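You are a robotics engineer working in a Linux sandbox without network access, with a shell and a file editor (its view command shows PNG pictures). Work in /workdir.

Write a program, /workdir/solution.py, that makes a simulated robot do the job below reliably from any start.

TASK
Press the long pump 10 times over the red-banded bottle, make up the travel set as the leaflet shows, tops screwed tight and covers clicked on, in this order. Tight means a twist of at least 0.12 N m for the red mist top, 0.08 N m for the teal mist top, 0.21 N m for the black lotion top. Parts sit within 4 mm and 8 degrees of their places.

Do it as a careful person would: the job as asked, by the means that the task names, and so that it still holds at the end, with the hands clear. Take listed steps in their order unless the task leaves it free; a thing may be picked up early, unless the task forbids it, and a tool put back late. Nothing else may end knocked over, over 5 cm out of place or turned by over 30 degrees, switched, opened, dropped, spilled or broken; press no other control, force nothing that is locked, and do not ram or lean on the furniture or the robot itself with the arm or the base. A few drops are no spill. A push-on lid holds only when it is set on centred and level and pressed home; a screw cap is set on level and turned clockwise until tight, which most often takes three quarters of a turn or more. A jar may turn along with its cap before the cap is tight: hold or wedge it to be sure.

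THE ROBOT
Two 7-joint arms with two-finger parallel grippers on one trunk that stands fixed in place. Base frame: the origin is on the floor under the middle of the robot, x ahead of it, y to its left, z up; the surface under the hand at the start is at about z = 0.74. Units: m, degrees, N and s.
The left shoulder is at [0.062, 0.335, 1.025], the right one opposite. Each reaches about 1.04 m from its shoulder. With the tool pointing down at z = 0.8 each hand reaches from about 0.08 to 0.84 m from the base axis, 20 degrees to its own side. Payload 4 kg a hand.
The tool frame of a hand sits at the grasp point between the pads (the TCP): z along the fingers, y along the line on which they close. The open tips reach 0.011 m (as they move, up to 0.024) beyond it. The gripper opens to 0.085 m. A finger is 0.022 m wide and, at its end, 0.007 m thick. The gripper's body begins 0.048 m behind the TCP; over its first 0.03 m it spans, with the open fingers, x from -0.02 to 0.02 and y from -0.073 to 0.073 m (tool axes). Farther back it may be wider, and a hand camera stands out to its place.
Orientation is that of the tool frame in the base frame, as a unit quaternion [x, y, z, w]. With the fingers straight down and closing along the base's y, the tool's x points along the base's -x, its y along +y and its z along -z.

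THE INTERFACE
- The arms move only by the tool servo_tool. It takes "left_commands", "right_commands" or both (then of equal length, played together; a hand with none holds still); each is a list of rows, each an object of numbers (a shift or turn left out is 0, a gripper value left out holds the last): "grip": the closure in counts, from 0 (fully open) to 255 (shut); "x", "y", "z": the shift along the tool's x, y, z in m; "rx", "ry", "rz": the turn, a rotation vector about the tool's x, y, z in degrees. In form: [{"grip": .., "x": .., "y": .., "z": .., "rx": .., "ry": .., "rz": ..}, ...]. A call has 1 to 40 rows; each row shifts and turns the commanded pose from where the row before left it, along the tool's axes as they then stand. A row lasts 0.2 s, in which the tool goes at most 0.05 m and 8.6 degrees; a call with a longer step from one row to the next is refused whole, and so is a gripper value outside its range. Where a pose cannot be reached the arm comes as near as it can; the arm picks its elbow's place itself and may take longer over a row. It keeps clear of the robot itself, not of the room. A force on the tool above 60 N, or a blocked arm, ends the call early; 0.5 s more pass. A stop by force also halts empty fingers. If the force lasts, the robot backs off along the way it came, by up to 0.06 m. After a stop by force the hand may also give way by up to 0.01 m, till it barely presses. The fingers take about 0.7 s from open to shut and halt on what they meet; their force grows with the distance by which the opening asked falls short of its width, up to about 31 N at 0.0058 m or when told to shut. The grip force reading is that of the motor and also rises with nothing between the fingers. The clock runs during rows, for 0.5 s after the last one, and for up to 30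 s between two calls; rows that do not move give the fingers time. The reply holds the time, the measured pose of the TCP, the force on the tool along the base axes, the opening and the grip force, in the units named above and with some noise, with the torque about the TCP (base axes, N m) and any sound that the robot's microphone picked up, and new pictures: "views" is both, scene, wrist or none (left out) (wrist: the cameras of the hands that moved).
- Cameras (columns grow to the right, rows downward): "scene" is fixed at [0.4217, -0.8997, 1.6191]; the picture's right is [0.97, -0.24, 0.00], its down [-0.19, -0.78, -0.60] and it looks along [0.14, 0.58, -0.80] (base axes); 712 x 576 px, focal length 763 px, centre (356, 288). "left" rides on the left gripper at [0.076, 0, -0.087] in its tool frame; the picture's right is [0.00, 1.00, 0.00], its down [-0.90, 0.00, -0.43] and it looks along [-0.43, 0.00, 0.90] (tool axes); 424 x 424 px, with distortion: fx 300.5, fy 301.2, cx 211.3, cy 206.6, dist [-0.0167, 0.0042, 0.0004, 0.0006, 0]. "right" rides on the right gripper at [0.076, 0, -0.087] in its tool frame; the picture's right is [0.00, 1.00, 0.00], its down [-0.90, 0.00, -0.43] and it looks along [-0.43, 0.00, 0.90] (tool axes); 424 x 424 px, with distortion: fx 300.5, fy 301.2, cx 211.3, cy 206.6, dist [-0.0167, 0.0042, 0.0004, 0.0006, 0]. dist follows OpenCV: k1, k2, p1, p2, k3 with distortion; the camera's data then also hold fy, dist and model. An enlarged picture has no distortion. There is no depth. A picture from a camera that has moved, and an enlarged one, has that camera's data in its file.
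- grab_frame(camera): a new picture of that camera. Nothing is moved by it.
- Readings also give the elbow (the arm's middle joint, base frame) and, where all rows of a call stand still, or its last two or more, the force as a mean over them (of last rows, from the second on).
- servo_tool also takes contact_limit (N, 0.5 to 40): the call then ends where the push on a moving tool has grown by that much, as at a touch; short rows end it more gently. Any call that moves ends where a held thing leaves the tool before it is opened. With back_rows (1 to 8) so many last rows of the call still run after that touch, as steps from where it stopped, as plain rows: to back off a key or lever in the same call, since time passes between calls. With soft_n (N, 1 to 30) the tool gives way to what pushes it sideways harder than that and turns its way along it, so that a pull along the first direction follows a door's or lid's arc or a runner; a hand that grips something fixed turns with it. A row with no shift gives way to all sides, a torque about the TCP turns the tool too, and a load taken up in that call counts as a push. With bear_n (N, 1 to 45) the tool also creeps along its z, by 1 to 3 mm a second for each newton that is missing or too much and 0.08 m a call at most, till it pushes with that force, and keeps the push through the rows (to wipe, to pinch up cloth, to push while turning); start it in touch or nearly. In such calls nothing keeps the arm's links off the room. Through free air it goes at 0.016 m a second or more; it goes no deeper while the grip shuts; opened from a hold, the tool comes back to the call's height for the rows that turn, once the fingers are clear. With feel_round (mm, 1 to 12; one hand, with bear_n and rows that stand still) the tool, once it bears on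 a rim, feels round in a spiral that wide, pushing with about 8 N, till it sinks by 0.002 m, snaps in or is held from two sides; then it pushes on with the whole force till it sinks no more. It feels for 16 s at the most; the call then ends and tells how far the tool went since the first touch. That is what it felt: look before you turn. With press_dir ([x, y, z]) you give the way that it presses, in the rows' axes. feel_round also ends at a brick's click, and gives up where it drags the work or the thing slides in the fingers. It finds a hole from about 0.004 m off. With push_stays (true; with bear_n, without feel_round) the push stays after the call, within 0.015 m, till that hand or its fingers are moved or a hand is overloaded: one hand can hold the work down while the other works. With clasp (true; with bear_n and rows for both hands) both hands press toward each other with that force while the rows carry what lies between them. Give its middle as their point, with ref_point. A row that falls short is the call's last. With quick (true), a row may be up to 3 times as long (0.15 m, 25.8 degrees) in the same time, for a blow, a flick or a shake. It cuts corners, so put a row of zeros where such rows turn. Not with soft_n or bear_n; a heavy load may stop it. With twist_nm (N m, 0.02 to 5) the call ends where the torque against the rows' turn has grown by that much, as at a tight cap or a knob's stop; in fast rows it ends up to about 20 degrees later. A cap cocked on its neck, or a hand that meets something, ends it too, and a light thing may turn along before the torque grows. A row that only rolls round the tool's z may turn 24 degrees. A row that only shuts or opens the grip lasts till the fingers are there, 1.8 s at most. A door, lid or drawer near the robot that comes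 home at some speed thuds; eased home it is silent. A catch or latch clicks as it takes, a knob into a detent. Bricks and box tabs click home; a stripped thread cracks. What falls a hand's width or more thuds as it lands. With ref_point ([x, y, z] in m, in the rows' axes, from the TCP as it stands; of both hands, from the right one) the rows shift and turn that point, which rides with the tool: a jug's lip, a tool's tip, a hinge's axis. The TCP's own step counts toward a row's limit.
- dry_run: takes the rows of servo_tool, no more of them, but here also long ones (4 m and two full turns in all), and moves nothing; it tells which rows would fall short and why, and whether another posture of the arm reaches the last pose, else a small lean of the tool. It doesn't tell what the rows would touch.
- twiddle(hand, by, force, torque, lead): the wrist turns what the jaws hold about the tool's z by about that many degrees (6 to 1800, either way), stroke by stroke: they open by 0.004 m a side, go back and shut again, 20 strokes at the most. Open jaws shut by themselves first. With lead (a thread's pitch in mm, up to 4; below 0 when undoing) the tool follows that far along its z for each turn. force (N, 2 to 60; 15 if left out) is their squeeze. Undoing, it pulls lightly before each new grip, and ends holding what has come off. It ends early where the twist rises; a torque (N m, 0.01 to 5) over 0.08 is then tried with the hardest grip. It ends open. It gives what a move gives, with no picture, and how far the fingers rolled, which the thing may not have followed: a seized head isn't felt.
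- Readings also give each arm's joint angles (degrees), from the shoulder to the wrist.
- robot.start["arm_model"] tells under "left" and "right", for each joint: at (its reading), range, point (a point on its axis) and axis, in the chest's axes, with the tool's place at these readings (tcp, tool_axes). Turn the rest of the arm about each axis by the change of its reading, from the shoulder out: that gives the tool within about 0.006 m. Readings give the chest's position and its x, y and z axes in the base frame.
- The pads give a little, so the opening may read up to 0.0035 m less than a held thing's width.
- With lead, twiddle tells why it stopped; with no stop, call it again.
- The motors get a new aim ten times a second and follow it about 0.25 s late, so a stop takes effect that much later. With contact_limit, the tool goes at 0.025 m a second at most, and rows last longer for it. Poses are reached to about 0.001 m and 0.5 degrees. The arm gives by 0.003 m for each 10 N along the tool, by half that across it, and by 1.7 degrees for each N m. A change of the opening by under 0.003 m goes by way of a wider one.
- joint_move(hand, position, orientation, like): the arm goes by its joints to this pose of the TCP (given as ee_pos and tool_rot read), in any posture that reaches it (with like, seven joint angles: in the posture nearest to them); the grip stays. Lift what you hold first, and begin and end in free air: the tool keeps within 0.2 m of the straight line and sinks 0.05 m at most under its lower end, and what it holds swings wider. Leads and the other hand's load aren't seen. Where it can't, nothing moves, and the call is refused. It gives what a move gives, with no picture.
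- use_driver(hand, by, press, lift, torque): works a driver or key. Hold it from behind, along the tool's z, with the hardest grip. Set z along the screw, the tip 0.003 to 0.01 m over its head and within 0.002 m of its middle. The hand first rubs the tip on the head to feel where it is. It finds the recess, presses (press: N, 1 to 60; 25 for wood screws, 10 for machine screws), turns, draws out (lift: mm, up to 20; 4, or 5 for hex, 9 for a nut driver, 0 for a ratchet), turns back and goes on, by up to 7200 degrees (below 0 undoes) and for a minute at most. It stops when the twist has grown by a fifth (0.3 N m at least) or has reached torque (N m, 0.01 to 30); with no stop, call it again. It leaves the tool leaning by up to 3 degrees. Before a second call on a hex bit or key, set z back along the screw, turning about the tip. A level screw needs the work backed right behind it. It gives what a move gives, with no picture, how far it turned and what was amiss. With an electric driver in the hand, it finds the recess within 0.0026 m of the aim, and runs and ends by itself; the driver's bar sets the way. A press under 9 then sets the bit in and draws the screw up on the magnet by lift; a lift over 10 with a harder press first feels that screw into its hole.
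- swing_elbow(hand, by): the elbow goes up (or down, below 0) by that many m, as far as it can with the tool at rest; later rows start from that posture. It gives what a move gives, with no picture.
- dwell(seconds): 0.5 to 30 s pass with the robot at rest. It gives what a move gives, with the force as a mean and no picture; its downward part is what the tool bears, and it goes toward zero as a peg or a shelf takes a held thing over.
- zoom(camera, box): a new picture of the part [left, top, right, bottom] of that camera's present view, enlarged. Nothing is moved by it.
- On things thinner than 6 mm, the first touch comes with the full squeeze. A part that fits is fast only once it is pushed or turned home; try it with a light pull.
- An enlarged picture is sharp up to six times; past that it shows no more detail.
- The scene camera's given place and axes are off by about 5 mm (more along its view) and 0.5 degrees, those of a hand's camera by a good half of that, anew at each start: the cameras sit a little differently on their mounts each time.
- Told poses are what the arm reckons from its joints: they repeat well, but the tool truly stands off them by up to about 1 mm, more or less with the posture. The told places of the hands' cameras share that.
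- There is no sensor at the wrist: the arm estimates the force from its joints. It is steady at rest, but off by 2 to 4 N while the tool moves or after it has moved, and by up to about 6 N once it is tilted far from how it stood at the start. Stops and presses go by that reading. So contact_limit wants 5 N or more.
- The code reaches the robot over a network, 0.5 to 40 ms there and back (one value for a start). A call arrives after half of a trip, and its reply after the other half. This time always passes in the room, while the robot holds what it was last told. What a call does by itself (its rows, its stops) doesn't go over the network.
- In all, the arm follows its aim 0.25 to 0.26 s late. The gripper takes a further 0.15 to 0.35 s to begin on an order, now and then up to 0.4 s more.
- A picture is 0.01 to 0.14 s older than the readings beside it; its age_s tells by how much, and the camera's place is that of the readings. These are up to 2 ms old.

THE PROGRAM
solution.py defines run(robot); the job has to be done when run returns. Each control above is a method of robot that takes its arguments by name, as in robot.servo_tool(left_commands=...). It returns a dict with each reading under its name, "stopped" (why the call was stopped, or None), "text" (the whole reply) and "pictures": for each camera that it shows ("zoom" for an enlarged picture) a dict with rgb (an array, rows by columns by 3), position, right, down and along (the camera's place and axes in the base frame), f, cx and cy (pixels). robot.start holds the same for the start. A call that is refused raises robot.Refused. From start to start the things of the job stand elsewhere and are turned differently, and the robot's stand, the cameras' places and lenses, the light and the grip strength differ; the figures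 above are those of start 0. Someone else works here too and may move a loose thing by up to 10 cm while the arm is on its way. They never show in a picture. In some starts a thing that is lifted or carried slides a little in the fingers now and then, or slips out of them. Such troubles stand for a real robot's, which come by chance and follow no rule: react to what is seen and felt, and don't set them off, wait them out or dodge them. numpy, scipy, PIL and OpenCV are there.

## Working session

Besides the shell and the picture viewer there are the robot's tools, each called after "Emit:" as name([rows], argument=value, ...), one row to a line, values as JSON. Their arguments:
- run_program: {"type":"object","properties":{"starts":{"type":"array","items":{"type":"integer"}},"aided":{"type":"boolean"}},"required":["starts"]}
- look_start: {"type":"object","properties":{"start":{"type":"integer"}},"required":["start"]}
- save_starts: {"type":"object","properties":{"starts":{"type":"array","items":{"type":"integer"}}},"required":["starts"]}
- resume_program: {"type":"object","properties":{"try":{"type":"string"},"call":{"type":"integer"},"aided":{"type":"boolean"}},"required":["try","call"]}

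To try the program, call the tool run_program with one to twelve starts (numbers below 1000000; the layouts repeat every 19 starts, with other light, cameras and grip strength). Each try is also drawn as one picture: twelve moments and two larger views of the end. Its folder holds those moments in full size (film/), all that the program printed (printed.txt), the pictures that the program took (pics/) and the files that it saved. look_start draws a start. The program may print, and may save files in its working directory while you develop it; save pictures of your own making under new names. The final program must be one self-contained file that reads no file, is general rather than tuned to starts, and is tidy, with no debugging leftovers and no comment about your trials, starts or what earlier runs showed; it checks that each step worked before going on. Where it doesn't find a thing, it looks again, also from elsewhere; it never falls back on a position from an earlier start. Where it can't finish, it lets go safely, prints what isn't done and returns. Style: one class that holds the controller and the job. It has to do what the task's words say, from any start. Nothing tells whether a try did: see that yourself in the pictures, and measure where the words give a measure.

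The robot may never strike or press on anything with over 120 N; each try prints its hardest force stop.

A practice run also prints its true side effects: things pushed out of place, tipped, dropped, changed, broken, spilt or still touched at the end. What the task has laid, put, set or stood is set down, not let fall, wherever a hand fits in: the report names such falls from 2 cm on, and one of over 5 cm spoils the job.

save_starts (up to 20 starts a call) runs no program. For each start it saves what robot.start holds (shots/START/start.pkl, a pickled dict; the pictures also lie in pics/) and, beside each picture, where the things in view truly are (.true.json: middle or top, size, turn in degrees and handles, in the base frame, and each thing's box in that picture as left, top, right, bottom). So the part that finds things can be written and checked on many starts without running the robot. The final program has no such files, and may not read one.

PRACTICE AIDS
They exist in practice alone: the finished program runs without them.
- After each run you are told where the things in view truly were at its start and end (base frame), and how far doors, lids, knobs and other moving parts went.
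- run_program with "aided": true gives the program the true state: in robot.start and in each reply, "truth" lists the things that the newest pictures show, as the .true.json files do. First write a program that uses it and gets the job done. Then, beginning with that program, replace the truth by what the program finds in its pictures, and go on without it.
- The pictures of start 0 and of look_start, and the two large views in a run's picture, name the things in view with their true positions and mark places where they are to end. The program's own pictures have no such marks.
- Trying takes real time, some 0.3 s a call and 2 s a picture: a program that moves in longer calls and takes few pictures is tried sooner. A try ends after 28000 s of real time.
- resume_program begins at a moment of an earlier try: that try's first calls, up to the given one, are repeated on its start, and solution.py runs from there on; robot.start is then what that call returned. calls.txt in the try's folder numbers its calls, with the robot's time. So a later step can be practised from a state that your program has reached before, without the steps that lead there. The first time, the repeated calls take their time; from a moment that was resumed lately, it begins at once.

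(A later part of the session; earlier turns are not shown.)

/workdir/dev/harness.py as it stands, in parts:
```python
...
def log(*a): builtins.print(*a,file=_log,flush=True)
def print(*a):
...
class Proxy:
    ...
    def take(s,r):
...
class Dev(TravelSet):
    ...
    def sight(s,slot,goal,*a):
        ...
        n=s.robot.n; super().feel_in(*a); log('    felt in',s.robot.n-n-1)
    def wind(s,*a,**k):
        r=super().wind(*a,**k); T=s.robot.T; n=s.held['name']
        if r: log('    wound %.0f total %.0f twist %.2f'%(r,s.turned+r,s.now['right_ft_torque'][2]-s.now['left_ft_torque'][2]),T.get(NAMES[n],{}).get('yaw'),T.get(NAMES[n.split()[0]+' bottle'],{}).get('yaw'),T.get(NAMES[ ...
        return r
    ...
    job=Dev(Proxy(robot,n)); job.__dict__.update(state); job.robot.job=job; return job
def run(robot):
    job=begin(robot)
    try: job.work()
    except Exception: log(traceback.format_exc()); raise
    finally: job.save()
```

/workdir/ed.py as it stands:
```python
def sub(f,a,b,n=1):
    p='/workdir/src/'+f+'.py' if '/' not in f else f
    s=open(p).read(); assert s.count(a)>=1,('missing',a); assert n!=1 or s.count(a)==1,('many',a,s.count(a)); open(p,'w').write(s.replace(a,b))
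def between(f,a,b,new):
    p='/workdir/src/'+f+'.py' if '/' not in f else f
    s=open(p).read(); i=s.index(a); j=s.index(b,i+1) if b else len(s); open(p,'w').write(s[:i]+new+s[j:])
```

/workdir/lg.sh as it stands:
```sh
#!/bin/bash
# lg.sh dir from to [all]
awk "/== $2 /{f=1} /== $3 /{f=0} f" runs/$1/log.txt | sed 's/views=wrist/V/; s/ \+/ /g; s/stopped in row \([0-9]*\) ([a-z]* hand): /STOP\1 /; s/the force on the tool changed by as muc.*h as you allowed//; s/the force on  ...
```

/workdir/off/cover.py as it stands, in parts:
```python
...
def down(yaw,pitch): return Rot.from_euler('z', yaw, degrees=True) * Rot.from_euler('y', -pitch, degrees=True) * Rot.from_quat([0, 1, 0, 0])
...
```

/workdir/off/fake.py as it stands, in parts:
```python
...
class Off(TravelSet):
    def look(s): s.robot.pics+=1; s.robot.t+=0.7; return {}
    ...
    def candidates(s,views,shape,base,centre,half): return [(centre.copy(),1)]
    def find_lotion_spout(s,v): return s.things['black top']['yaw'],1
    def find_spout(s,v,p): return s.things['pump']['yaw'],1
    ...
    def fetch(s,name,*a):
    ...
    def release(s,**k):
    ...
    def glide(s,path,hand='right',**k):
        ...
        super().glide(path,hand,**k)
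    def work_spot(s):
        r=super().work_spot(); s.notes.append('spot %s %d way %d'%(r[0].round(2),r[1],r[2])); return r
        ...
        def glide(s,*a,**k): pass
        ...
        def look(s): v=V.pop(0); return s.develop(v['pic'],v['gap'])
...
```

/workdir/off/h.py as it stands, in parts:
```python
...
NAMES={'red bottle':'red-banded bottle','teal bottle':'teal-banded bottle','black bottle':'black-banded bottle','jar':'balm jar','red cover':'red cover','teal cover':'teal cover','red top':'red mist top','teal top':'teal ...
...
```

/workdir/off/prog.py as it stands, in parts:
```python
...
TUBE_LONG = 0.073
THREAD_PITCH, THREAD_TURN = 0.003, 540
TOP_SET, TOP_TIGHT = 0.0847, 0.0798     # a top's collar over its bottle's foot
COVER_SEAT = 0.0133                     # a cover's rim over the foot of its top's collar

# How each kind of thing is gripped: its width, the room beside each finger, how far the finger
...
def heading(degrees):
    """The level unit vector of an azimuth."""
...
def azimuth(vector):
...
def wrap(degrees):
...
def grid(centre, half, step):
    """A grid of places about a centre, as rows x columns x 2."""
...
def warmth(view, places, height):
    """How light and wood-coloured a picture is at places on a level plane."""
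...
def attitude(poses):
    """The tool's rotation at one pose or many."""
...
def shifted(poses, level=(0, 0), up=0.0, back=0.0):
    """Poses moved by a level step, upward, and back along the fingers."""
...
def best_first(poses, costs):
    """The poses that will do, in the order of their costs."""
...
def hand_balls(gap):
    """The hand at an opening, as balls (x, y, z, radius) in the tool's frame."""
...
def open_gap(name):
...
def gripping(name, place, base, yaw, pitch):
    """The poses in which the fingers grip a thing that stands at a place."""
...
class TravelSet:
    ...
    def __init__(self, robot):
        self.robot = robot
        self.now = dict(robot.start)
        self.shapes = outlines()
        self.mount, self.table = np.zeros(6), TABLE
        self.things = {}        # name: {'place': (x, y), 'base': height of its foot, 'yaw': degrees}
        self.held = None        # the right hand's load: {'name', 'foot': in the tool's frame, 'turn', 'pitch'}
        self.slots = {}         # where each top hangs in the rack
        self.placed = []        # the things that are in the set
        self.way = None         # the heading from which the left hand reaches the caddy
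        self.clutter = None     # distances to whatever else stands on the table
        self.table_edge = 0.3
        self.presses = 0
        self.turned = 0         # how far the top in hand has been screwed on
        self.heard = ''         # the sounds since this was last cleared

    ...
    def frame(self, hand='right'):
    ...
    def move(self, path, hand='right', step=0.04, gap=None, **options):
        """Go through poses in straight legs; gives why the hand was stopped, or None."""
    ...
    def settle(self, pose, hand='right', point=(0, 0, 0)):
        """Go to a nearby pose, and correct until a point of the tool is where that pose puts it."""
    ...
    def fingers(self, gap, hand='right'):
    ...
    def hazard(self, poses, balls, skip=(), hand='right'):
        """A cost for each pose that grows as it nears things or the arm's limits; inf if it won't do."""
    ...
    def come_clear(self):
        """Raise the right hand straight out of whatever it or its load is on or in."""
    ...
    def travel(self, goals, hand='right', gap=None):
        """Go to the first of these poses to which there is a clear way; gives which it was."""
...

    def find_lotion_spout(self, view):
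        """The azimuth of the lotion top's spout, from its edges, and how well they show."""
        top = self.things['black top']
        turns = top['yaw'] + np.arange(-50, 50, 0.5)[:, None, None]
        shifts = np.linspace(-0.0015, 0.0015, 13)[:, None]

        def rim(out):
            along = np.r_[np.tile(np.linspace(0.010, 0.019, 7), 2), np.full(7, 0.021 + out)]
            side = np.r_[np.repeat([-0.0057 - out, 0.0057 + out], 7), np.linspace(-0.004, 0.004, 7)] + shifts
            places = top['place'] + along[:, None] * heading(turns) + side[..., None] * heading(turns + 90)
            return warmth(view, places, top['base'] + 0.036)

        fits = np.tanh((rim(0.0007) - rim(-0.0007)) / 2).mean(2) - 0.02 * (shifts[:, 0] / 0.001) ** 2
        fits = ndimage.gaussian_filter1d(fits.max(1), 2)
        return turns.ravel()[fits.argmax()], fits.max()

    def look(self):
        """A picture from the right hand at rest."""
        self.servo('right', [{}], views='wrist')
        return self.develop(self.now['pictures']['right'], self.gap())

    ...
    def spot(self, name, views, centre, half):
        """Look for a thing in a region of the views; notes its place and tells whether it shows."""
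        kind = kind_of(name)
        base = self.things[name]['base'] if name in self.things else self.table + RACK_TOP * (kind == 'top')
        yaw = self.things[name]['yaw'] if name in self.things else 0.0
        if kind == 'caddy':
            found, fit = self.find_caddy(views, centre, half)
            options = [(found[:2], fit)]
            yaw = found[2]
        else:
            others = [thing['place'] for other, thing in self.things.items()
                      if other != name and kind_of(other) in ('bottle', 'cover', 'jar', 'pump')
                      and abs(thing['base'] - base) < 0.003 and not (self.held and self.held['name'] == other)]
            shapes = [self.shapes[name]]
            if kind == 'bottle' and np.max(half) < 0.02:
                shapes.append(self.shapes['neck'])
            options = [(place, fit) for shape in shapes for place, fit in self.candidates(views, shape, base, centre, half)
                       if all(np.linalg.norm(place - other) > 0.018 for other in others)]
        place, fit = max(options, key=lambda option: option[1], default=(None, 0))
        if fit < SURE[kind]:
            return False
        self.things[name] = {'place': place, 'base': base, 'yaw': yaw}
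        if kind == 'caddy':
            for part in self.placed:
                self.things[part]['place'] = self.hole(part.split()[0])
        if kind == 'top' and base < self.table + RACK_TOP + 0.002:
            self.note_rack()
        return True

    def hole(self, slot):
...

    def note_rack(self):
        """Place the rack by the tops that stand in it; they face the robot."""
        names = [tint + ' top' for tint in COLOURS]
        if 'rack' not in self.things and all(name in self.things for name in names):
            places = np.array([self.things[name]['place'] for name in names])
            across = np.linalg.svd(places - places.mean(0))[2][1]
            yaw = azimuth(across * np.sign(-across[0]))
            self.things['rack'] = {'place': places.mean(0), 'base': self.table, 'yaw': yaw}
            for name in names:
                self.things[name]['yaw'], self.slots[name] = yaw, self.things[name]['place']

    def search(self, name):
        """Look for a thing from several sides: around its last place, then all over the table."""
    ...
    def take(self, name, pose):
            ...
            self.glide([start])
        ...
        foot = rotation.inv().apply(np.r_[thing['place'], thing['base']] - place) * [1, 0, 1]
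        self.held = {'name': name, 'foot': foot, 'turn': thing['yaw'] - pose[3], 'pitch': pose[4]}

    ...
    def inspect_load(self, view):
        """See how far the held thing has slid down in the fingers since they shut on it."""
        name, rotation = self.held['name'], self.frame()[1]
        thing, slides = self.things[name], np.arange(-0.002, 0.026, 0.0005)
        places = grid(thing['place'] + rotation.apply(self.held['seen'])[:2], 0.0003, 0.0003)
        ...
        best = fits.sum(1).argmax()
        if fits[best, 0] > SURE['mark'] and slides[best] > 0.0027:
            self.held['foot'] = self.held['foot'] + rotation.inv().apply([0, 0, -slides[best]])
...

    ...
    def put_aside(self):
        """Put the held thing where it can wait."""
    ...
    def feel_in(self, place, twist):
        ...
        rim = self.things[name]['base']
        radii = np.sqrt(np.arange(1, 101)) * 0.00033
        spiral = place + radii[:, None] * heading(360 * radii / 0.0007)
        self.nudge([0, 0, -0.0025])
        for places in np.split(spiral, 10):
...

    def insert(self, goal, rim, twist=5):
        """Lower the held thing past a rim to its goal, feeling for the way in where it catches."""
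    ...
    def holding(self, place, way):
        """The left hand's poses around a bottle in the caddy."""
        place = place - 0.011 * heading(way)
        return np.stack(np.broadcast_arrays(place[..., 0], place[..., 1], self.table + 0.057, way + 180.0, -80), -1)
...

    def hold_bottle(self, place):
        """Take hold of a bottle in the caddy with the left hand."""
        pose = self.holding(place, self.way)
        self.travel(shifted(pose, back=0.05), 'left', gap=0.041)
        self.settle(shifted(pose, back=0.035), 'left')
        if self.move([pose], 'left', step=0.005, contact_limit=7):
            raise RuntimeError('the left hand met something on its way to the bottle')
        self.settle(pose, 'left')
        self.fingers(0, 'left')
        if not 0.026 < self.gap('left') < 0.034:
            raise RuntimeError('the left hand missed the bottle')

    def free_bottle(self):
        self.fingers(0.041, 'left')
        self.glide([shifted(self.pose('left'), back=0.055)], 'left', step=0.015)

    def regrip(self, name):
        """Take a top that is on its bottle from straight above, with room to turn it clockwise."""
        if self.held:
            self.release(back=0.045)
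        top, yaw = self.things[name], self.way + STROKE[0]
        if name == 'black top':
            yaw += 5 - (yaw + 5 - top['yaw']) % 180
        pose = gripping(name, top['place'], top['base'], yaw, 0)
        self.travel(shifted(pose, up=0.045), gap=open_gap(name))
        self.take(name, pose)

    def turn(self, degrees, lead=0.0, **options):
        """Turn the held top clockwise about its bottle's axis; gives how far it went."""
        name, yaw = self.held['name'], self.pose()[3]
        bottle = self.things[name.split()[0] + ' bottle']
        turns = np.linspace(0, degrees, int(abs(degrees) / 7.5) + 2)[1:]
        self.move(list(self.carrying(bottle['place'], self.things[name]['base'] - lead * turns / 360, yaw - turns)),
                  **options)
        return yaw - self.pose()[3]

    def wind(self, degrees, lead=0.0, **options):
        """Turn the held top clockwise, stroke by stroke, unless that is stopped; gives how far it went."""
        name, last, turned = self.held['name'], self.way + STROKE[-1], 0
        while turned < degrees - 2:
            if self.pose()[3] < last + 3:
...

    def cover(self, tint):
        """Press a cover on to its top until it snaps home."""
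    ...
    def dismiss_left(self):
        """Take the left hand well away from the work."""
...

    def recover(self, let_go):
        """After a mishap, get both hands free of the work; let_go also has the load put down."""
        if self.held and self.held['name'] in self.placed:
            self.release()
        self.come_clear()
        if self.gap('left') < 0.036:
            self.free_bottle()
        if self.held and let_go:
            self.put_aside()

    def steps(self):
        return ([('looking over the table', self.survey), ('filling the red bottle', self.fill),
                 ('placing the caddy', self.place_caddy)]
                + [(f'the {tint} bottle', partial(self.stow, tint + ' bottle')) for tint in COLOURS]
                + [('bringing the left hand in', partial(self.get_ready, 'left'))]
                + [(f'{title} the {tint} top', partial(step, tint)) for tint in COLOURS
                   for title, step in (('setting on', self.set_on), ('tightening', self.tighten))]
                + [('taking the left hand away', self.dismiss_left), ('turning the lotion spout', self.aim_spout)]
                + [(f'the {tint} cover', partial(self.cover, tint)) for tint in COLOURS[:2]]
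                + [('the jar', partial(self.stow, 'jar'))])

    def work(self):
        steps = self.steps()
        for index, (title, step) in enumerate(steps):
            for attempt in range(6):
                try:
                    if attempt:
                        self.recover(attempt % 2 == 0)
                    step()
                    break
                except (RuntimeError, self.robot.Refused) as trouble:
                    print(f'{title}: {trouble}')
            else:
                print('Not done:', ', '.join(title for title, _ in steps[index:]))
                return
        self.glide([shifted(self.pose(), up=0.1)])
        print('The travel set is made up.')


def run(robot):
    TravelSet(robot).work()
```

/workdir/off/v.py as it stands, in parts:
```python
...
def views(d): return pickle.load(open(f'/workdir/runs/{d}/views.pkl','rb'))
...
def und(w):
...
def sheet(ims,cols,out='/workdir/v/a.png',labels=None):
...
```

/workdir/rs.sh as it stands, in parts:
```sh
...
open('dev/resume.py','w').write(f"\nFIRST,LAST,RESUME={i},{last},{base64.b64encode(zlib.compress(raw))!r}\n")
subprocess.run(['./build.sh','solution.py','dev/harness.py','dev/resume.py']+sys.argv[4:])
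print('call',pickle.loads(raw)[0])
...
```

```bash
cd /workdir; grep -E '^==|!!!|~' runs/021_start4/log.txt | cut -c1-140 | head -60; W=150 ./lg.sh 021_start4 3 4 all | cut -c1-130
```

```text
== 0 looking over the table  call 0 clock 0.0
== 1 filling the red bottle  call 24 clock 34.6
== 2 placing the caddy  call 91 clock 147.2
== 3 the red bottle  call 109 clock 168.3
== 4 the teal bottle  call 129 clock 195.0
== 5 the black bottle  call 149 clock 221.5
== 6 bringing the left hand in  call 168 clock 245.1
== 7 setting on the red top  call 169 clock 258.3
== 8 tightening the red top  call 206 clock 301.7
      ~ IN HAND red mist top [3.  0.4 0. ] [0.649, -0.334, 0.799] yaw -8.0 tilt 0
== 9 setting on the teal top  call 270 clock 403.9
      ~ black-banded bottle [0.573, -0.394, 0.791] -> [0.572, -0.398, 0.792] yaw -41.0 tilt 5
== 10 tightening the teal top  call 300 clock 440.4
      ~ IN HAND teal mist top [ 3.1 -0.  -0. ] [0.611, -0.364, 0.799] yaw 11.0 tilt 0
      ~ IN HAND teal mist top [-3.1 -0.2 -0.7] [0.61, -0.365, 0.8] yaw 10.0 tilt 1
== 11 setting on the black top  call 347 clock 517.3
== 12 tightening the black top  call 387 clock 568.8
      ~ IN HAND black lotion top [ 1.2 -2.9 -0. ] [0.572, -0.393, 0.799] yaw 52.0 tilt 4
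      ~ IN HAND black lotion top [ 1.6 -0.7 -0.3] [0.573, -0.393, 0.8] yaw 48.0 tilt 9
      ~ IN HAND black lotion top [ 4.   3.4 -0.7] [0.575, -0.395, 0.801] yaw 47.0 tilt 12
      ~ red-banded bottle [0.647, -0.335, 0.793] -> [0.645, -0.339, 0.794] yaw 163.0 tilt 5
      ~ bamboo caddy [0.586, -0.377, 0.757] -> [0.583, -0.38, 0.758] yaw -144.0 tilt 5
      ~ teal-banded bottle [0.608, -0.364, 0.793] -> [0.605, -0.367, 0.794] yaw 83.0 tilt 5
      ~ black-banded bottle [0.573, -0.396, 0.794] -> [0.57, -0.4, 0.795] yaw -44.0 tilt 16
      ~ red mist top [0.648, -0.335, 0.801] -> [0.646, -0.339, 0.802] yaw -37.0 tilt 5
      ~ teal mist top [0.608, -0.364, 0.801] -> [0.606, -0.368, 0.802] yaw 9.0 tilt 5
      ~ IN HAND black lotion top [6.  2.4 0.7] [0.571, -0.402, 0.802] yaw 47.0 tilt 16
      ~ teal-banded bottle [0.605, -0.367, 0.794] -> [0.605, -0.371, 0.796] yaw 83.0 tilt 8
      ~ black-banded bottle [0.57, -0.4, 0.795] -> [0.569, -0.404, 0.796] yaw -42.0 tilt 19
      ~ red mist top [0.646, -0.339, 0.802] -> [0.645, -0.343, 0.804] yaw -37.0 tilt 8
      ~ teal mist top [0.606, -0.368, 0.802] -> [0.605, -0.372, 0.804] yaw 10.0 tilt 8
      ~ IN HAND black lotion top [ 0.7 -0.5 -0.9] [0.57, -0.406, 0.803] yaw 48.0 tilt 19
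!!! tightening the black top: the black top slipped out of the fingers
      ~ bamboo caddy [0.581, -0.382, 0.76] -> [0.577, -0.382, 0.761] yaw -145.0 tilt 11
      ~ red-banded bottle [0.642, -0.345, 0.797] -> [0.637, -0.338, 0.791] yaw 172.0 tilt 0
      ~ bamboo caddy [0.576, -0.382, 0.761] -> [0.576, -0.383, 0.755] yaw -143.0 tilt 0
      ~ teal-banded bottle [0.601, -0.373, 0.797] -> [0.598, -0.366, 0.792] yaw 82.0 tilt 1
      ~ black-banded bottle [0.566, -0.405, 0.797] -> [0.555, -0.392, 0.793] yaw -37.0 tilt 9
      ~ red mist top [0.643, -0.346, 0.805] -> [0.637, -0.338, 0.799] yaw -29.0 tilt 0
      ~ teal mist top [0.602, -0.374, 0.805] -> [0.598, -0.366, 0.799] yaw 8.0 tilt 1
      ~ black lotion top [0.567, -0.407, 0.804] -> [0.554, -0.391, 0.8] yaw 54.0 tilt 9
== 12 tightening the black top  call 429 clock 642.4
      ~ black-banded bottle [0.555, -0.392, 0.793] -> [0.56, -0.395, 0.792] yaw -38.0 tilt 2
      ~ black lotion top [0.555, -0.391, 0.8] -> [0.56, -0.395, 0.799] yaw 54.0 tilt 2
      ~ red-banded bottle [0.637, -0.338, 0.791] -> [0.648, -0.347, 0.791] yaw 169.0 tilt 0
      ~ bamboo caddy [0.576, -0.383, 0.755] -> [0.584, -0.389, 0.755] yaw -146.0 tilt 0
      ~ teal-banded bottle [0.596, -0.366, 0.791] -> [0.613, -0.376, 0.793] yaw 80.0 tilt 11
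      ~ black-banded bottle [0.559, -0.396, 0.791] -> [0.568, -0.401, 0.791] yaw -37.0 tilt 0
      ~ red mist top [0.637, -0.338, 0.799] -> [0.648, -0.347, 0.799] yaw -32.0 tilt 0
      ~ teal mist top [0.596, -0.366, 0.799] -> [0.614, -0.376, 0.801] yaw 7.0 tilt 11
      ~ black lotion top [0.559, -0.396, 0.798] -> [0.568, -0.401, 0.798] yaw 55.0 tilt 0
      ~ bamboo caddy [0.584, -0.389, 0.755] -> [0.588, -0.387, 0.755] yaw -146.0 tilt 0
      ~ teal-banded bottle [0.613, -0.376, 0.793] -> [0.608, -0.372, 0.791] yaw 79.0 tilt 0
      ~ black-banded bottle [0.568, -0.401, 0.791] -> [0.572, -0.399, 0.792] yaw -36.0 tilt 1
      ~ teal mist top [0.614, -0.376, 0.801] -> [0.608, -0.372, 0.799] yaw 5.0 tilt 0
      ~ black lotion top [0.568, -0.401, 0.798] -> [0.572, -0.399, 0.799] yaw 55.0 tilt 1
!!! tightening the black top: the fingers met something on their way to the black top
      ~ teal-banded bottle [0.609, -0.371, 0.791] -> [0.611, -0.37, 0.792] yaw 78.0 tilt 4
      ~ teal mist top [0.609, -0.371, 0.799] -> [0.612, -0.37, 0.8] yaw 4.0 tilt 4
      ~ teal-banded bottle [0.611, -0.37, 0.792] -> [0.609, -0.371, 0.791] yaw 78.0 tilt 0
== 3 the red bottle call 109 clock 168.3
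 #111 171.7 r11 [ 0.7314 -0.5313 0.8609] y290.1 p49.7 F [0.2, 0.8, 1.1] Tz -0.12 g 0.0476 
 #112 172.4 r1 V [ 0.7309 -0.5312 0.8604] y290.1 p49.7 F [-0.1, 0.7, 0.7] Tz -0.1 g 0.0476 
 spot True fit 0.58 red bottle err [-1.6 0.4] tilt 0 z [0.74, 0.831]/0.7412 yaw -167.0/10 (age 0)
 #114 173.3 r1 [ 0.7338 -0.5411 0.8507] y290.0 p49.9 F [0.6, 0.2, 0.0] Tz -0.18 g 0.0476 
 #115 176.4 r13 conta=7 [ 0.7482 -0.5846 0.8112] y289.9 p50.3 F [-1.5, -0.6, -0.8] Tz 0.22 g 0.0476 
 #116 177.2 r1 [ 0.75 -0.5843 0.8125] y289.8 p49.9 F [-2.1, -1.0, -1.3] Tz 0.16 g 0.0476 
 #117 177.9 r1 [ 0.75 -0.5841 0.8126] y289.8 p49.9 F [-2.0, -0.9, -1.4] Tz 0.16 g 0.0476 
 #118 179.5 r1 [ 0.7501 -0.584 0.812 ] y289.9 p49.9 F [-2.2, -0.7, -0.8] Tz 0.21 g 0.0308 
 #119 180.2 r1 V [ 0.7501 -0.584 0.812 ] y289.9 p49.9 F [-1.9, -0.7, -0.6] Tz 0.18 g 0.0308 
 #120 181.1 r1 [ 0.7485 -0.5839 0.8263] y290.0 p50.0 F [-1.4, 1.4, 0.2] Tz 0.15 g 0.0308 
 #122 184.6 r14 [ 0.5847 -0.2868 0.8935] y289.9 p50.0 F [-0.1, -0.9, -1.6] Tz 0.01 g 0.0304 
 #123 185.3 r1 V [ 0.5848 -0.2871 0.893 ] y290.0 p49.9 F [0.0, -0.7, -1.3] Tz -0.05 g 0.0304 
 load red bottle err [-0.4 0.4] tilt 0 z [0.821, 0.912]/0.8222 yaw -168.0/10 (age 0) slid 0.0 seen [-0.3 0.2 0.3]
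 sight shift [0.1 0.2] fit 0.99 [ 0.649 -0.3329]
 #124 186.7 r4 [ 0.6466 -0.3269 0.8928] y289.8 p49.9 F [-0.6, 0.4, -0.6] Tz 0.09 g 0.0304 
 #125 189.2 r10 conta=7 [ 0.6472 -0.3276 0.8467] y290.0 p50.4 F [-1.0, 0.5, -0.6] Tz 0.14 g 0.0304 
 #126 189.9 r1 [ 0.647 -0.3276 0.8471] y289.9 p49.7 F [-1.3, 0.1, -0.7] Tz 0.13 g 0.0304 
 #127 192.6 r9 conta=6 [ 0.6474 -0.3268 0.8179] y290.0 p49.9 F [-1.3, 0.8, 0.5] Tz 0.22 g 0.0304 STOP9 
 lower left -0.0001 red bottle err [-0.8 0.7] tilt 0 z [0.746, 0.837]/0.7471 yaw -168.0/10 (age 0)
 #128 193.7 r1 [ 0.6474 -0.3268 0.8179] y290.0 p49.9 F [-1.1, 0.6, -0.4] Tz 0.14 g 0.0476 
 #129 195.0 r4 [ 0.6283 -0.2765 0.8632] y290.0 p49.8 F [0.1, -1.4, -0.6] Tz -0.07 g 0.0476 
 released red bottle err [-1. 0.1] tilt 0 z [0.746, 0.837]/0.7472 yaw -168.0/10 (age 0)
 cpu 0.9
```

```bash
cd /workdir && export PYTHONPATH=$PYTHONPATH:off OMP_NUM_THREADS=1 && cat > off/q.py <<'E'
from v import *
ims=[];lab=[]
for s in range(12):
    W=[w for w in views(f'021_start{s}') if w['title']=='setting on the black top']
    out=[]
    for w in W:
        P=w['truth'].get(NAMES['black top'])
        if P: out.append('%s%.0f/%.0f'%('H' if w['held'] else '',wrap(P['yaw']-w['pose'][3]),wrap(w['things']['black top']['yaw']-w['pose'][3])))
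    print(s,out)
    H=[w for w in W if w['held']]
    if H and s in (0,4,6,7,9):
        for w in (H[0],H[1]): ims.append(und(w)[190:,90:334]); lab.append('s%d #%d'%(s,w['n']))
sheet([cv2.resize(i,None,fx=1.3,fy=1.3) for i in ims],5,labels=lab)
E
python3 off/q.py; for s in 0 3 4 6 7 9; do echo S$s; W=100 ./lg.sh 021_start$s 12 13 | grep -E 'wound|released' | head -12 | awk '{printf "%s | ", $0} END {print ""}' | sed 's/wound//g; s/total//g; s/twist//g; s/ \+/ /g' | cut -c1-700; done
```

```text
0 ['0/0', '120/120', '90/90', '0/0', 'H-1/0', 'H-1/0', 'H-1/0']
1 []
2 []
3 ['0/0', '122/122', '91/91', '2/2', 'H-1/0', 'H-16/0', 'H-16/0']
4 ['-0/0', '128/129', '98/98', '8/9', 'H-0/0', 'H-0/0', 'H-0/0']
5 ['-0/0', 'H-1/0', 'H-0/0', 'H-0/0']
6 ['-1/0', '117/118', '87/88', '-3/-2', 'H-1/0', 'H-20/0', 'H-20/0', 'H-20/0', 'H-20/0']
7 ['-0/-0', '129/129', '99/99', '8/9', 'H-0/0', 'H-14/0', 'H-14/0']
8 ['-0/-0', '122/123', '92/93', '2/3', 'H0/0', 'H-0/0', 'H-0/0']
9 ['-0/0', 'H-0/0', 'H-0/0', 'H-0/0']
10 []
11 ['0/0', '121/121', '92/92', '1/1', 'H-0/-0', 'H-0/0', 'H0/0']
S0
 released black top err [0.2 0. ] tilt 0 z [0.756, 0.848]/0.8295 yaw 35.0/50 (age 0) | released black top err [-0.1 -0.4] tilt 0 z [0.754, 0.846]/0.8278 yaw -145.0/-130 (age 0) | 528 528 0.80 47.0 144.0 [0.753, 0.845] | 12 540 0.96 36.0 137.0 [0.753, 0.845] | released black top err [-0.3 -0.2] tilt 1 z [0.753, 0.845]/0.8261 yaw 37.0/50 (age 0) | 11 551 0.91 26.0 136.0 [0.752, 0.844] | 19 570 0.15 6.0 116.0 [0.753, 0.845] | released black top err [-0.9 -0.1] tilt 0 z [0.752, 0.844]/0.8263 yaw 6.0/30 (age 0) | 
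S3
 released black top err [-0.9 0.1] tilt 0 z [0.756, 0.848]/0.8290 yaw 42.0/58 (age 0) | released black top err [0.9 1.4] tilt 0 z [0.754, 0.846]/0.8270 yaw -138.0/-122 (age 0) | 528 528 1.39 54.0 99.0 [0.753, 0.844] | 12 540 1.54 43.0 98.0 [0.752, 0.844] | released black top err [0.3 0.5] tilt 0 z [0.752, 0.844]/0.8248 yaw 43.0/58 (age 0) | 11 551 1.41 33.0 91.0 [0.752, 0.845] | released black top err [-0.5 1.7] tilt 0 z [0.752, 0.844]/0.8252 yaw -136.0/-111 (age 0) | released black top err [0.4 2. ] tilt 0 z [0.752, 0.844]/0.8252 yaw -147.0/-122 (age 0) | 200 751 0.82 -167.0 -110.0 [0.752, 0.845] | released black top err [1. 0.9] tilt 0 z [0.752, 0.844]/0.8253 yaw -167.0/-142 (age 0) | 
S4
 released black top err [0.8 0.6] tilt 0 z [0.756, 0.848]/0.8303 yaw 58.0/58 (age 0) | released black top err [-0.5 -0.3] tilt 0 z [0.754, 0.846]/0.8286 yaw -122.0/-122 (age 0) | 527 527 0.21 71.0 -35.0 [0.753, 0.845] | 12 539 0.36 65.0 -35.0 [0.752, 0.844] | released black top err [-0.7 -0.5] tilt 0 z [0.753, 0.844]/0.8271 yaw 66.0/58 (age 0) | 11 551 0.63 61.0 -35.0 [0.753, 0.844] | 12 562 0.76 55.0 -36.0 [0.753, 0.844] | 12 574 0.58 55.0 -37.0 [0.752, 0.845] | 12 587 0.54 52.0 -39.0 [0.752, 0.846] | 12 598 0.67 50.0 -41.0 [0.752, 0.846] | 12 611 0.37 48.0 -44.0 [0.752, 0.847] | 12 623 0.00 47.0 -44.0 [0.752, 0.847] | 
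S6
 released black top err [ 0.8 -0.2] tilt 0 z [0.756, 0.848]/0.8295 yaw 32.0/51 (age 0) | released black top err [-0.6 -0.8] tilt 0 z [0.754, 0.846]/0.8281 yaw -148.0/-130 (age 0) | 528 528 0.34 45.0 -16.0 [0.753, 0.845] | 12 539 0.53 37.0 -16.0 [0.753, 0.845] | released black top err [-0.4 -0.7] tilt 0 z [0.753, 0.845]/0.8267 yaw 38.0/51 (age 0) | 11 550 0.86 29.0 -16.0 [0.752, 0.844] | 12 563 0.75 30.0 -16.0 [0.752, 0.844] | 12 575 0.80 30.0 -16.0 [0.752, 0.844] | 5 579 0.10 25.0 -21.0 [0.752, 0.845] | released black top err [-1.4 -1. ] tilt 0 z [0.752, 0.844]/0.8270 yaw 25.0/30 (age 0) | 
S7
 released black top err [0.1 0.2] tilt 0 z [0.756, 0.848]/0.8304 yaw 36.0/50 (age 0) | released black top err [-1.6 -1.3] tilt 0 z [0.754, 0.846]/0.8289 yaw -144.0/-130 (age 0) | 527 527 1.06 49.0 -122.0 [0.753, 0.845] | 12 539 1.07 38.0 -122.0 [0.753, 0.845] | released black top err [-1.7 -0.5] tilt 0 z [0.752, 0.844]/0.8272 yaw 39.0/51 (age 0) | 11 550 0.97 28.0 -132.0 [0.753, 0.845] | released black top err [-0.6 1.1] tilt 0 z [0.753, 0.844]/0.8274 yaw -142.0/-120 (age 0) | released black top err [-0.9 2. ] tilt 0 z [0.753, 0.844]/0.8276 yaw -152.0/-130 (age 0) | 200 750 0.09 -173.0 27.0 [0.753, 0.844] | released black top err [0.9 0.5] tilt 0 z [0.753, 0.844]/0.8277 yaw -173.0/-150 (age 
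S9
 released black top err [ 0.8 -0.6] tilt 0 z [0.756, 0.848]/0.8298 yaw 50.0/50 (age 0) | released black top err [1.2 0.2] tilt 0 z [0.754, 0.846]/0.8281 yaw -130.0/-130 (age 0) | 528 528 0.33 63.0 93.0 [0.753, 0.845] | 12 540 0.15 60.0 93.0 [0.753, 0.844] | released black top err [2. 1.3] tilt 0 z [0.753, 0.844]/0.8267 yaw 61.0/50 (age 0) | 11 551 0.55 54.0 92.0 [0.753, 0.844] | 12 563 0.76 47.0 91.0 [0.752, 0.844] | 12 576 0.32 37.0 80.0 [0.752, 0.844] | 12 587 0.82 31.0 74.0 [0.752, 0.845] | 12 599 1.26 28.0 71.0 [0.752, 0.846] | released black top err [ 5. -6.9] tilt 0 z [0.752, 0.844]/0.8275 yaw 39.0/30 (age 0) | 
```

View /workdir/v/a.png

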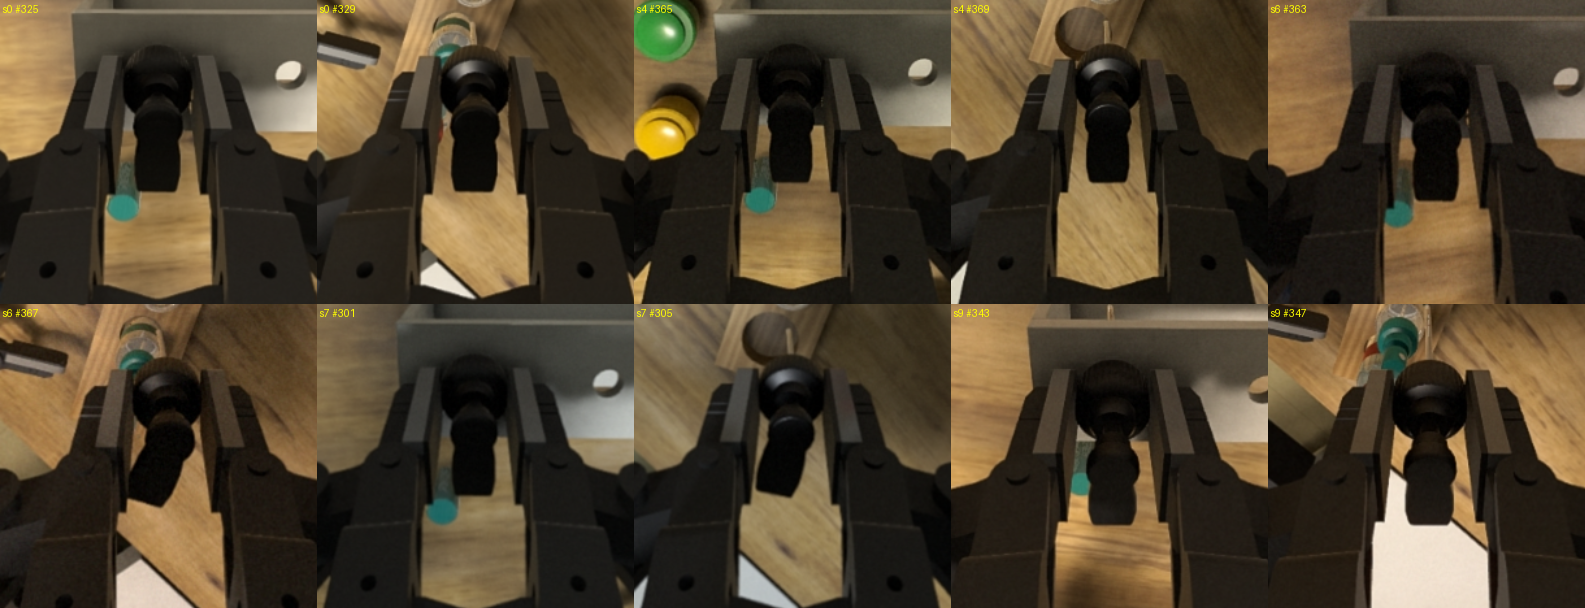

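```bash
cd /workdir && cp -r src src_021 && python3 - <<'E'
from ed import *
sub('a_head',"THREAD_PITCH, THREAD_TURN = 0.003, 540\n","THREAD_PITCH, THREAD_TURN = 0.003, 540\nTRIAL_PULL, TRIAL_TURN = 0.007, 30      # how far a top is pulled up and turned to feel whether it is tight\nLEFT_GAP = 0.038                        # the left hand's opening between the bottles\n")
sub('b_move',"        self.turned = 0         # how far the top in hand has been screwed on\n","")
between('c_see',"    def find_lotion_spout(","    def look(self)",'''    def find_lotion_spout(self, view):
        """The azimuth of the lotion top's spout in a view from straight above, and how well it shows."""
        top = self.things['black top']

        def edges(rim, outward, height):
            outer, inner = (warmth(view, rim + out * outward, top['base'] + height) for out in (0.0008, -0.0008))
            return np.tanh((outer - inner) / 2).mean(-1)

        ring, places = heading(np.arange(0, 360, 10)), grid(top['place'], 0.005, 0.00025).reshape(-1, 1, 2)
        place = places[edges(places + 0.0113 * ring, ring, 0.012).argmax()]
        turns = np.arange(0, 360, 0.5)[:, None]
        along = np.r_[np.tile(np.linspace(0.013, 0.019, 7), 2), np.full(7, 0.021)][:, None]
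        side = np.r_[np.repeat([-0.0059, 0.0059], 7), np.linspace(-0.004, 0.004, 7)][:, None]
        fits = edges(place + along * heading(turns) + side * heading(turns + 90),
                     heading(turns + np.repeat([-90, 90, 0], 7)), 0.036)
        fits = ndimage.gaussian_filter1d(fits, 2, mode='wrap')
        return wrap(turns[fits.argmax(), 0]), fits.max()

''')
sub('c_see',"""        if 'rack' not in self.things and all(name in self.things for name in names):
            places = np.array([self.things[name]['place'] for name in names])
            across = np.linalg.svd(places - places.mean(0))[2][1]
            yaw = azimuth(across * np.sign(-across[0]))
            self.things['rack'] = {'place': places.mean(0), 'base': self.table, 'yaw': yaw}
            for name in names:
                self.things[name]['yaw'], self.slots[name] = yaw, self.things[name]['place']
""","""        if 'rack' in self.things:
            shift = self.things[found]['place'] - self.slots[found]
            if np.linalg.norm(shift) > 0.008:
                self.slots = {name: place + shift for name, place in self.slots.items()}
                self.things['rack']['place'] = self.things['rack']['place'] + shift
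                for name in set(names) - set(self.placed):
                    self.things[name]['place'] = self.slots[name]
        elif all(name in self.things for name in names):
            places = np.array([self.things[name]['place'] for name in names])
            across = np.linalg.svd(places - places.mean(0))[2][1]
            yaw = azimuth(across * np.sign(-across[0]))
            self.things['rack'] = {'place': places.mean(0), 'base': self.table, 'yaw': yaw}
            for name in names:
                self.things[name]['yaw'], self.slots[name] = yaw, self.things[name]['place']
""")
sub('c_see','''    def note_rack(self):
        """Place the rack by the tops that stand in it; they face the robot."""''','''    def note_rack(self, found):
        """Place the rack by the tops that stand in it, one of which has just been found; they face the robot."""''')
sub('c_see',"            self.note_rack()\n","            self.note_rack(name)\n")
sub('d_job',"'turn': thing['yaw'] - pose[3], 'pitch': pose[4]}","'turn': thing['yaw'] - pose[3], 'pitch': pose[4], 'seen': np.zeros(3)}")
sub('d_job',"See how far the held thing has slid down in the fingers","See how far the held thing has slid up or down in the fingers")
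sub('d_job',"np.arange(-0.002, 0.026, 0.0005)","np.arange(-0.007, 0.026, 0.0005)")
sub('d_job',"and slides[best] > 0.0027:","and abs(slides[best]) > 0.0027:")
sub('d_job',"""        radii = np.sqrt(np.arange(1, 101)) * 0.00033
        spiral = place + radii[:, None] * heading(360 * radii / 0.0007)
""","""        radii = np.sqrt(np.r_[1:31, 1:71]) * 0.00033
        spiral = place + radii[:, None] * heading(360 * radii / 0.0007 + np.repeat([0, 180], [30, 70]))
""")
sub('d_job',"place = place - 0.011 * heading(way)","place = place - 0.013 * heading(way)")
between('d_job',"    def hold_bottle(","    def turn(self",'''    def hold_bottle(self, place):
        """Take hold of a bottle in the caddy with the left hand, square to the caddy."""
        self.way += wrap(2 * (self.things['caddy']['yaw'] + 90 - self.way)) / 2
        pose = self.holding(place, self.way)
        self.travel(shifted(pose, back=0.05), 'left', gap=LEFT_GAP)
        self.settle(shifted(pose, back=0.03), 'left')
        self.left_holds = True
        if self.move([pose], 'left', step=0.005, contact_limit=7):
            raise RuntimeError('the left hand met something on its way to the bottle')
        self.settle(pose, 'left')
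        self.fingers(0, 'left')
        if not 0.026 < self.gap('left') < 0.034:
            raise RuntimeError('the left hand missed the bottle')

    def free_bottle(self):
        self.fingers(LEFT_GAP, 'left')
        self.left_holds = False
        self.glide([shifted(self.pose('left'), back=0.055)], 'left', step=0.015)

    def see_lotion_spout(self):
        """Look straight down on the lotion top and note where its spout points."""
        top = self.things['black top']
        poses = np.array([[*top['place'], top['base'] + 0.19, yaw, -10] for yaw in YAWS])
        poses[:, :3] -= attitude(poses).apply(CAMERA)
        costs = self.hazard(poses, hand_balls(self.gap())) + np.abs(YAWS - self.pose()[3]) / 200
        for skip in (0, 4):
            self.travel(best_first(poses, costs)[skip:])
            yaw, fit = self.find_lotion_spout(self.look())
            if fit > SURE['lotion spout']:
                top['yaw'] = yaw
                return
        raise RuntimeError('the spout of the lotion top does not show')

    def regrip(self, name):
        """Take a top that is on its bottle from straight above, with room to turn it clockwise."""
        top, yaw = self.things[name], self.way + STROKE[0]
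        if name == 'black top':
            yaw += 10 - (yaw - top['yaw']) % 180
        pose = gripping(name, top['place'], top['base'], yaw, 0)
        self.travel(shifted(pose, up=0.045), gap=open_gap(name))
        self.take(name, pose)

    def let_top_go(self):
        """Let go of a top that is on its bottle."""
        name = self.held['name']
        self.release(back=0.045)
        self.things[name]['place'] = self.things[name.split()[0] + ' bottle']['place']

''')
between('d_job',"    def wind(self","    def cover(self",'''    def wind(self, degrees):
        """Screw the held top down, stroke by stroke, unless it binds."""
        name, last = self.held['name'], self.way + STROKE[-1]
        while degrees > 2 and not self.now['stopped']:
            if self.pose()[3] < last + 3:
                self.let_top_go()
                self.regrip(name)
            degrees -= self.turn(min(degrees, self.pose()[3] - last), THREAD_PITCH, twist_nm=0.5)

    def set_on(self, tint):
        """Set a top on its bottle, which the left hand holds."""
        name, bottle = tint + ' top', self.things[tint + ' bottle']
        goal = {'place': bottle['place'], 'base': bottle['base'] + TOP_SET, 'lift': TUBE_LONG + 0.022}
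        yaws = np.array([self.way + STROKE[0]], float)
        self.fetch(name, goal, yaws)
        self.sight(tint, goal, yaws)
        self.hold_bottle(goal['place'])
        self.sight(tint, goal, yaws)
        self.insert(goal, bottle['base'] + BOTTLE_TALL, twist=38)
        place, rotation = self.frame()
        self.held['foot'] = rotation.inv().apply(np.r_[goal['place'], goal['base']] - place)
        self.placed.append(name)
        self.nudge([0, 0, -0.0015])

    def is_tight(self, tint):
        """Turn a top a little while pulling it up against the left hand.

        On its thread it stays down.  Once it is tight one of the grips slips, at a twist well
        over that asked for, and the pull then makes the hands creep apart.
        """
        def apart():
            return self.frame()[0][2] - self.frame('left')[0][2]

        name = tint + ' top'
        self.things[name]['base'] = base = self.things[tint + ' bottle']['base'] + TOP_TIGHT
        if name == 'black top':
            self.see_lotion_spout()
        self.regrip(name)
        slack = apart()
        self.nudge([0, 0, TRIAL_PULL], rows=2)
        taut = apart()
        if taut - slack > TRIAL_PULL / 2:
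            self.placed.remove(name)
            raise RuntimeError(f'the {name} is not on its thread')
        self.turn(TRIAL_TURN)
        creep = apart() - taut
        self.nudge([0, 0, -TRIAL_PULL])
        self.let_top_go()
        self.things[name]['base'] = base
        return creep > 0.0005

    def screw_on(self, tint):
        """Set a top on its bottle and screw it tight."""
        if tint + ' top' in self.placed:
            self.search('caddy')
            self.hold_bottle(self.hole(tint))
        else:
            self.set_on(tint)
            self.wind(THREAD_TURN - 15)
            self.let_top_go()
        if not any(self.is_tight(tint) for _ in range(12)):
            raise RuntimeError(f'the {tint} top does not get tight')
        self.free_bottle()

    def aim_spout(self):
        """Turn the lotion top, with its bottle, until its spout points at the jar's hole."""
        name = 'black top'
        self.search('caddy')
        base = self.things[name]['base']
        for _ in range(6):
            self.see_lotion_spout()
            astray = wrap(self.things[name]['yaw'] - self.things['caddy']['yaw'])
            if abs(astray) < 2.5:
                return
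            self.regrip(name)
            yaw = self.pose()[3] - self.way
            self.turn(yaw - np.clip(yaw - astray, STROKE[-1] - 10, STROKE[0] + 20))
            self.let_top_go()
            self.things[name]['base'] = base
        raise RuntimeError('the spout of the lotion top does not stay in line')

''')
between('d_job',"    def recover(self","def run(robot)",'''    def recover(self, let_go):
        """After a mishap, get both hands free of the work; let_go also has the load put down."""
        if self.held and self.held['name'] in self.placed:
            self.release()
        self.come_clear()
        if self.left_holds:
            self.free_bottle()
        if self.held and let_go:
            self.put_aside()

    def withdraw(self):
        """Put down what is still held and take both hands clear."""
        self.recover(True)
        if self.frame('left')[0][1] < READY['left'][1]:
            self.dismiss_left()
        self.travel([shifted(self.pose(), up=up) for up in (0.1, 0.05, 0)])

    def steps(self):
        return ([('looking over the table', self.survey), ('filling the red bottle', self.fill),
                 ('placing the caddy', self.place_caddy)]
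                + [(f'the {tint} bottle', partial(self.stow, tint + ' bottle')) for tint in COLOURS]
                + [('bringing the left hand in', partial(self.get_ready, 'left'))]
                + [(f'the {tint} top', partial(self.screw_on, tint)) for tint in COLOURS]
                + [('taking the left hand away', self.dismiss_left), ('turning the lotion spout', self.aim_spout)]
                + [(f'the {tint} cover', partial(self.cover, tint)) for tint in COLOURS[:2]]
                + [('the jar', partial(self.stow, 'jar'))])

    def persist(self, title, step):
        """Do a step, trying again after a mishap; tells whether it got done."""
        for attempt in range(6):
            try:
                if attempt:
                    self.recover(attempt % 2 == 0)
                step()
                return True
            except (RuntimeError, self.robot.Refused) as trouble:
                print(f'{title}: {trouble}')
        return False

    def work(self):
        steps = self.steps()
        while steps and self.persist(*steps[0]):
            del steps[0]
        self.persist('taking the hands clear', self.withdraw)
        print('Not done: ' + ', '.join(title for title, _ in steps) if steps else 'The travel set is made up.')


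''')
sub('b_move',"        self.way = None ","        self.left_holds = False # whether the left hand's fingers are about a bottle\n        self.way = None ")
between('dev/harness.py',"    def wind(s,","    def work_spot(s)",'''    def tops(s,tint):
        T=s.robot.T; a,b=T.get(NAMES[tint+' top'],{}),T.get(NAMES[tint+' bottle'],{})
        return 'rel %.0f top %s bot %s dz %.1f tilt %s'%(wrap(a.get('yaw',0)-b.get('yaw',0)),a.get('yaw'),b.get('yaw'),1000*(a['centre'][2]-b['centre'][2]),b.get('tilt')) if a and b else ''
    def turn(s,degrees,*a,**k):
        ap=lambda:s.frame()[0][2]-s.frame('left')[0][2]
        tint=s.held['name'].split()[0]; a0=ap(); t0=s.tops(tint); F=s.now['right_contact_force'][2]; r=super().turn(degrees,*a,**k)
        log('    turned %.0f creep %.2f Fz %.1f->%.1f |'%(r,1000*(ap()-a0),F,s.now['right_contact_force'][2]),t0 if abs(degrees-30)<1e-6 else '','=>',s.tops(tint)); return r
    def nudge(s,shift,*a,**k):
        ap=lambda:s.frame()[0][2]-s.frame('left')[0][2]
        a0=ap(); r=super().nudge(shift,*a,**k)
        if shift[2]==TRIAL_PULL: log('    pulled %.2f'%(1000*(ap()-a0)),'grip',s.now['right_gripper_force'],s.now['left_gripper_force'])
        return r
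''')
E
cat off/fake.py
```

```text
from h import *
import traceback
class Refused(Exception): pass
class Fake:
    Refused=Refused
    def __init__(s,pose):
        s.P={'right':np.array(pose[:3],float),'left':np.array([.4,.4,1.15])}; s.R={'right':attitude(pose),'left':attitude([0,0,0,90,0])}
        s.yaw={'right':pose[3],'left':90.}; s.g={'right':.085,'left':.085}; s.t=0; s.calls=0; s.pics=0; s.job=None; s.turned=0; s.start=s.read()
    def read(s,stopped=None,text=''):
        r={'stopped':stopped,'text':text,'clock':s.t}
        for h in s.P:
            az=azimuth(s.P[h]-SHOULDER[h]); j=s.yaw[h]-az-180
            r.update({h+'_ee_pos':s.P[h].copy(),h+'_tool_rot':s.R[h].as_quat(),h+'_finger_gap':s.g[h],h+'_joint angles':[0]*6+[j if h=='right' else -j],h+'_contact_force':[0,0,0],h+'_ft_torque':[0,0,0]})
        return r
    def dry_run(s,**k):
        s.calls+=1; return {'text':'ok'}
    def joint_move(s,hand,position,orientation,like):
        s.P[hand]=np.array(position); s.R[hand]=Rotation.from_quat(orientation); s.yaw[hand]=90 if hand=='left' else 0; s.t+=8; return s.read()
    def dwell(s,seconds): s.t+=seconds; return s.read()
    def servo_tool(s,left_commands=None,right_commands=None,**k):
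        h='left' if left_commands else 'right'; s.calls+=1; s.t+=0.5; job=s.job
        for row in left_commands or right_commands:
            d=np.array([row.get(a,0) for a in 'xyz']); w=np.array([row.get('r'+a,0) for a in 'xyz'])
            assert np.linalg.norm(d)<0.05 and (np.linalg.norm(w)<8.6 or (np.linalg.norm(w)<24 and abs(w[:2]).max()<1e-9)),row
            s.P[h]=s.P[h]+s.R[h].apply(d); s.R[h]=s.R[h]*Rotation.from_rotvec(w,degrees=True)
            s.yaw[h]+=wrap(azimuth(s.R[h].apply([0,1,0]))-90-s.yaw[h]); s.t+=max(0.2,np.linalg.norm(d)/0.025 if 'contact_limit' in k else 0)
            if 'grip' in row:
                s.g[h]=np.interp(row['grip'],[0,80,160,200,255],[.085,.0583,.0312,.0184,0]); s.t+=0.6*(len(row)==1)
                tip=s.P[h]+s.R[h].apply([0,0,0.012])
                for n,t in job.things.items():
                    if kind_of(n) in GRIPS and np.linalg.norm(tip[:2]-t['place'])<0.016 and 0<tip[2]-t['base']-GRIPS[kind_of(n)][3]<0.032: s.g[h]=max(s.g[h],GRIPS[kind_of(n)][0])
        r=s.read(text='heard: snap\n'); r['right_ft_torque']=[0,0,1.3*(job.turned>530)]; return r
class Off(TravelSet):
    def look(s): s.robot.pics+=1; s.robot.t+=0.7; return {}
    def spot(s,*a): return True
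    def sharpen(s,views,shape,place,base): return place.copy(),1
    def inspect_load(s,v): pass
    def load_offset(s,v): return np.zeros(3)
    def candidates(s,views,shape,base,centre,half): return [(centre.copy(),1)]
    def find_lotion_spout(s,v): return s.things['black top']['yaw'],1
    def find_spout(s,v,p): return s.things['pump']['yaw'],1
    def lower(s,place,base,*k):
        s.move([s.carrying(place,base,s.pose()[3])],step=0.004,contact_limit=6); return 0
    def nudge(s,shift,*a,**k):
        if s.title.startswith('fill') and not s.held and s.gap()<0.002 and abs(shift[2])>0.003:
            s.robot.t+=1.2; z=s.robot.P['right'][2]
            if shift[2]<-0.02: s.robot.P['right'][2]-=0.028
            if shift[2]>0.02: s.robot.P['right'][2]+=0.028
            s.now.update(s.robot.read()); return
        return super().nudge(shift,*a,**k)
    def fetch(s,name,*a):
        super().fetch(name,*a); p=s.pose(); s.notes.append('%s y%.0f p%.0f'%(name[0]+name.split()[-1][0],p[3],p[4]))
    def release(s,**k):
        if not k: s.notes[-1]+='>%.0f'%s.pose()[3]
        super().release(**k)
    def glide(s,path,hand='right',**k):
        balls=hand_balls(s.gap(hand))
        if k.get('step') in (0.025,0.04) and 'gap' in k:
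            if s.held and hand=='right': balls=np.vstack([balls,s.load_balls()])
            r=s.room(densify([s.pose(hand),*path],0.005,2),balls,hand=hand).min()
            if r<0.005: s.notes.append('[room %.0f]'%(r*1000))
        super().glide(path,hand,**k)
    def work_spot(s):
        r=super().work_spot(); s.notes.append('spot %s %d way %d'%(r[0].round(2),r[1],r[2])); return r
    def steps(s):
        def w(t,f):
            def g(): s.title=t; f()
            return g
        return [(t,w(t,f)) for t,f in super().steps()[1:]]
def trial(state,pose):
    f=Fake(pose); j=Off(f); f.job=j; j.__dict__.update(state); j.notes=[]; t0=time.time()
    try: j.work()
    except Exception: print(traceback.format_exc())
    print('  ',' | '.join(j.notes)); print('   sim %.0f s, %d calls, %d pics, cpu %.0f'%(f.t,f.calls,f.pics,time.time()-t0)); return j
def surveyed(d):
    V=pickle.load(open(d+'/views.pkl','rb'))[:11]
    class S(TravelSet):
        def glide(s,*a,**k): pass
        def get_ready(s,h): pass
        def spot(s,n,*a):
            SURE['bottle']=0.15; return super().spot(n,*a)
        def look(s): v=V.pop(0); return s.develop(v['pic'],v['gap'])
    T={}
    for v in V: T.update(v['truth'])
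    pose=V[-1]['pose']; t=S(Fake(pose)); t.survey()
    print(d,' '.join('%s %.1f'%(n,1000*np.linalg.norm(t.things[n]['place']-T[NAMES[n]]['centre'][:2])) for n in THINGS if NAMES[n] in T),'leaflet' in t.things)
    t.things['pump']['yaw']=azimuth(np.subtract(T['long pump']['centre'],T['long pump']['handles'][0]))
    return {k:getattr(t,k) for k in ('mount','table','things','clutter','table_edge','slots')},pose
def cached(s):
    f=f'/workdir/off/sv{s}.pkl'
    if not os.path.exists(f): pickle.dump(surveyed(sorted(glob.glob(f'/workdir/runs/02*_start{s}'))[-1]),open(f,'wb'))
    return pickle.load(open(f,'rb'))
if __name__=='__main__':
    for s in sys.argv[1:]: print(s); trial(*cached(s))
```

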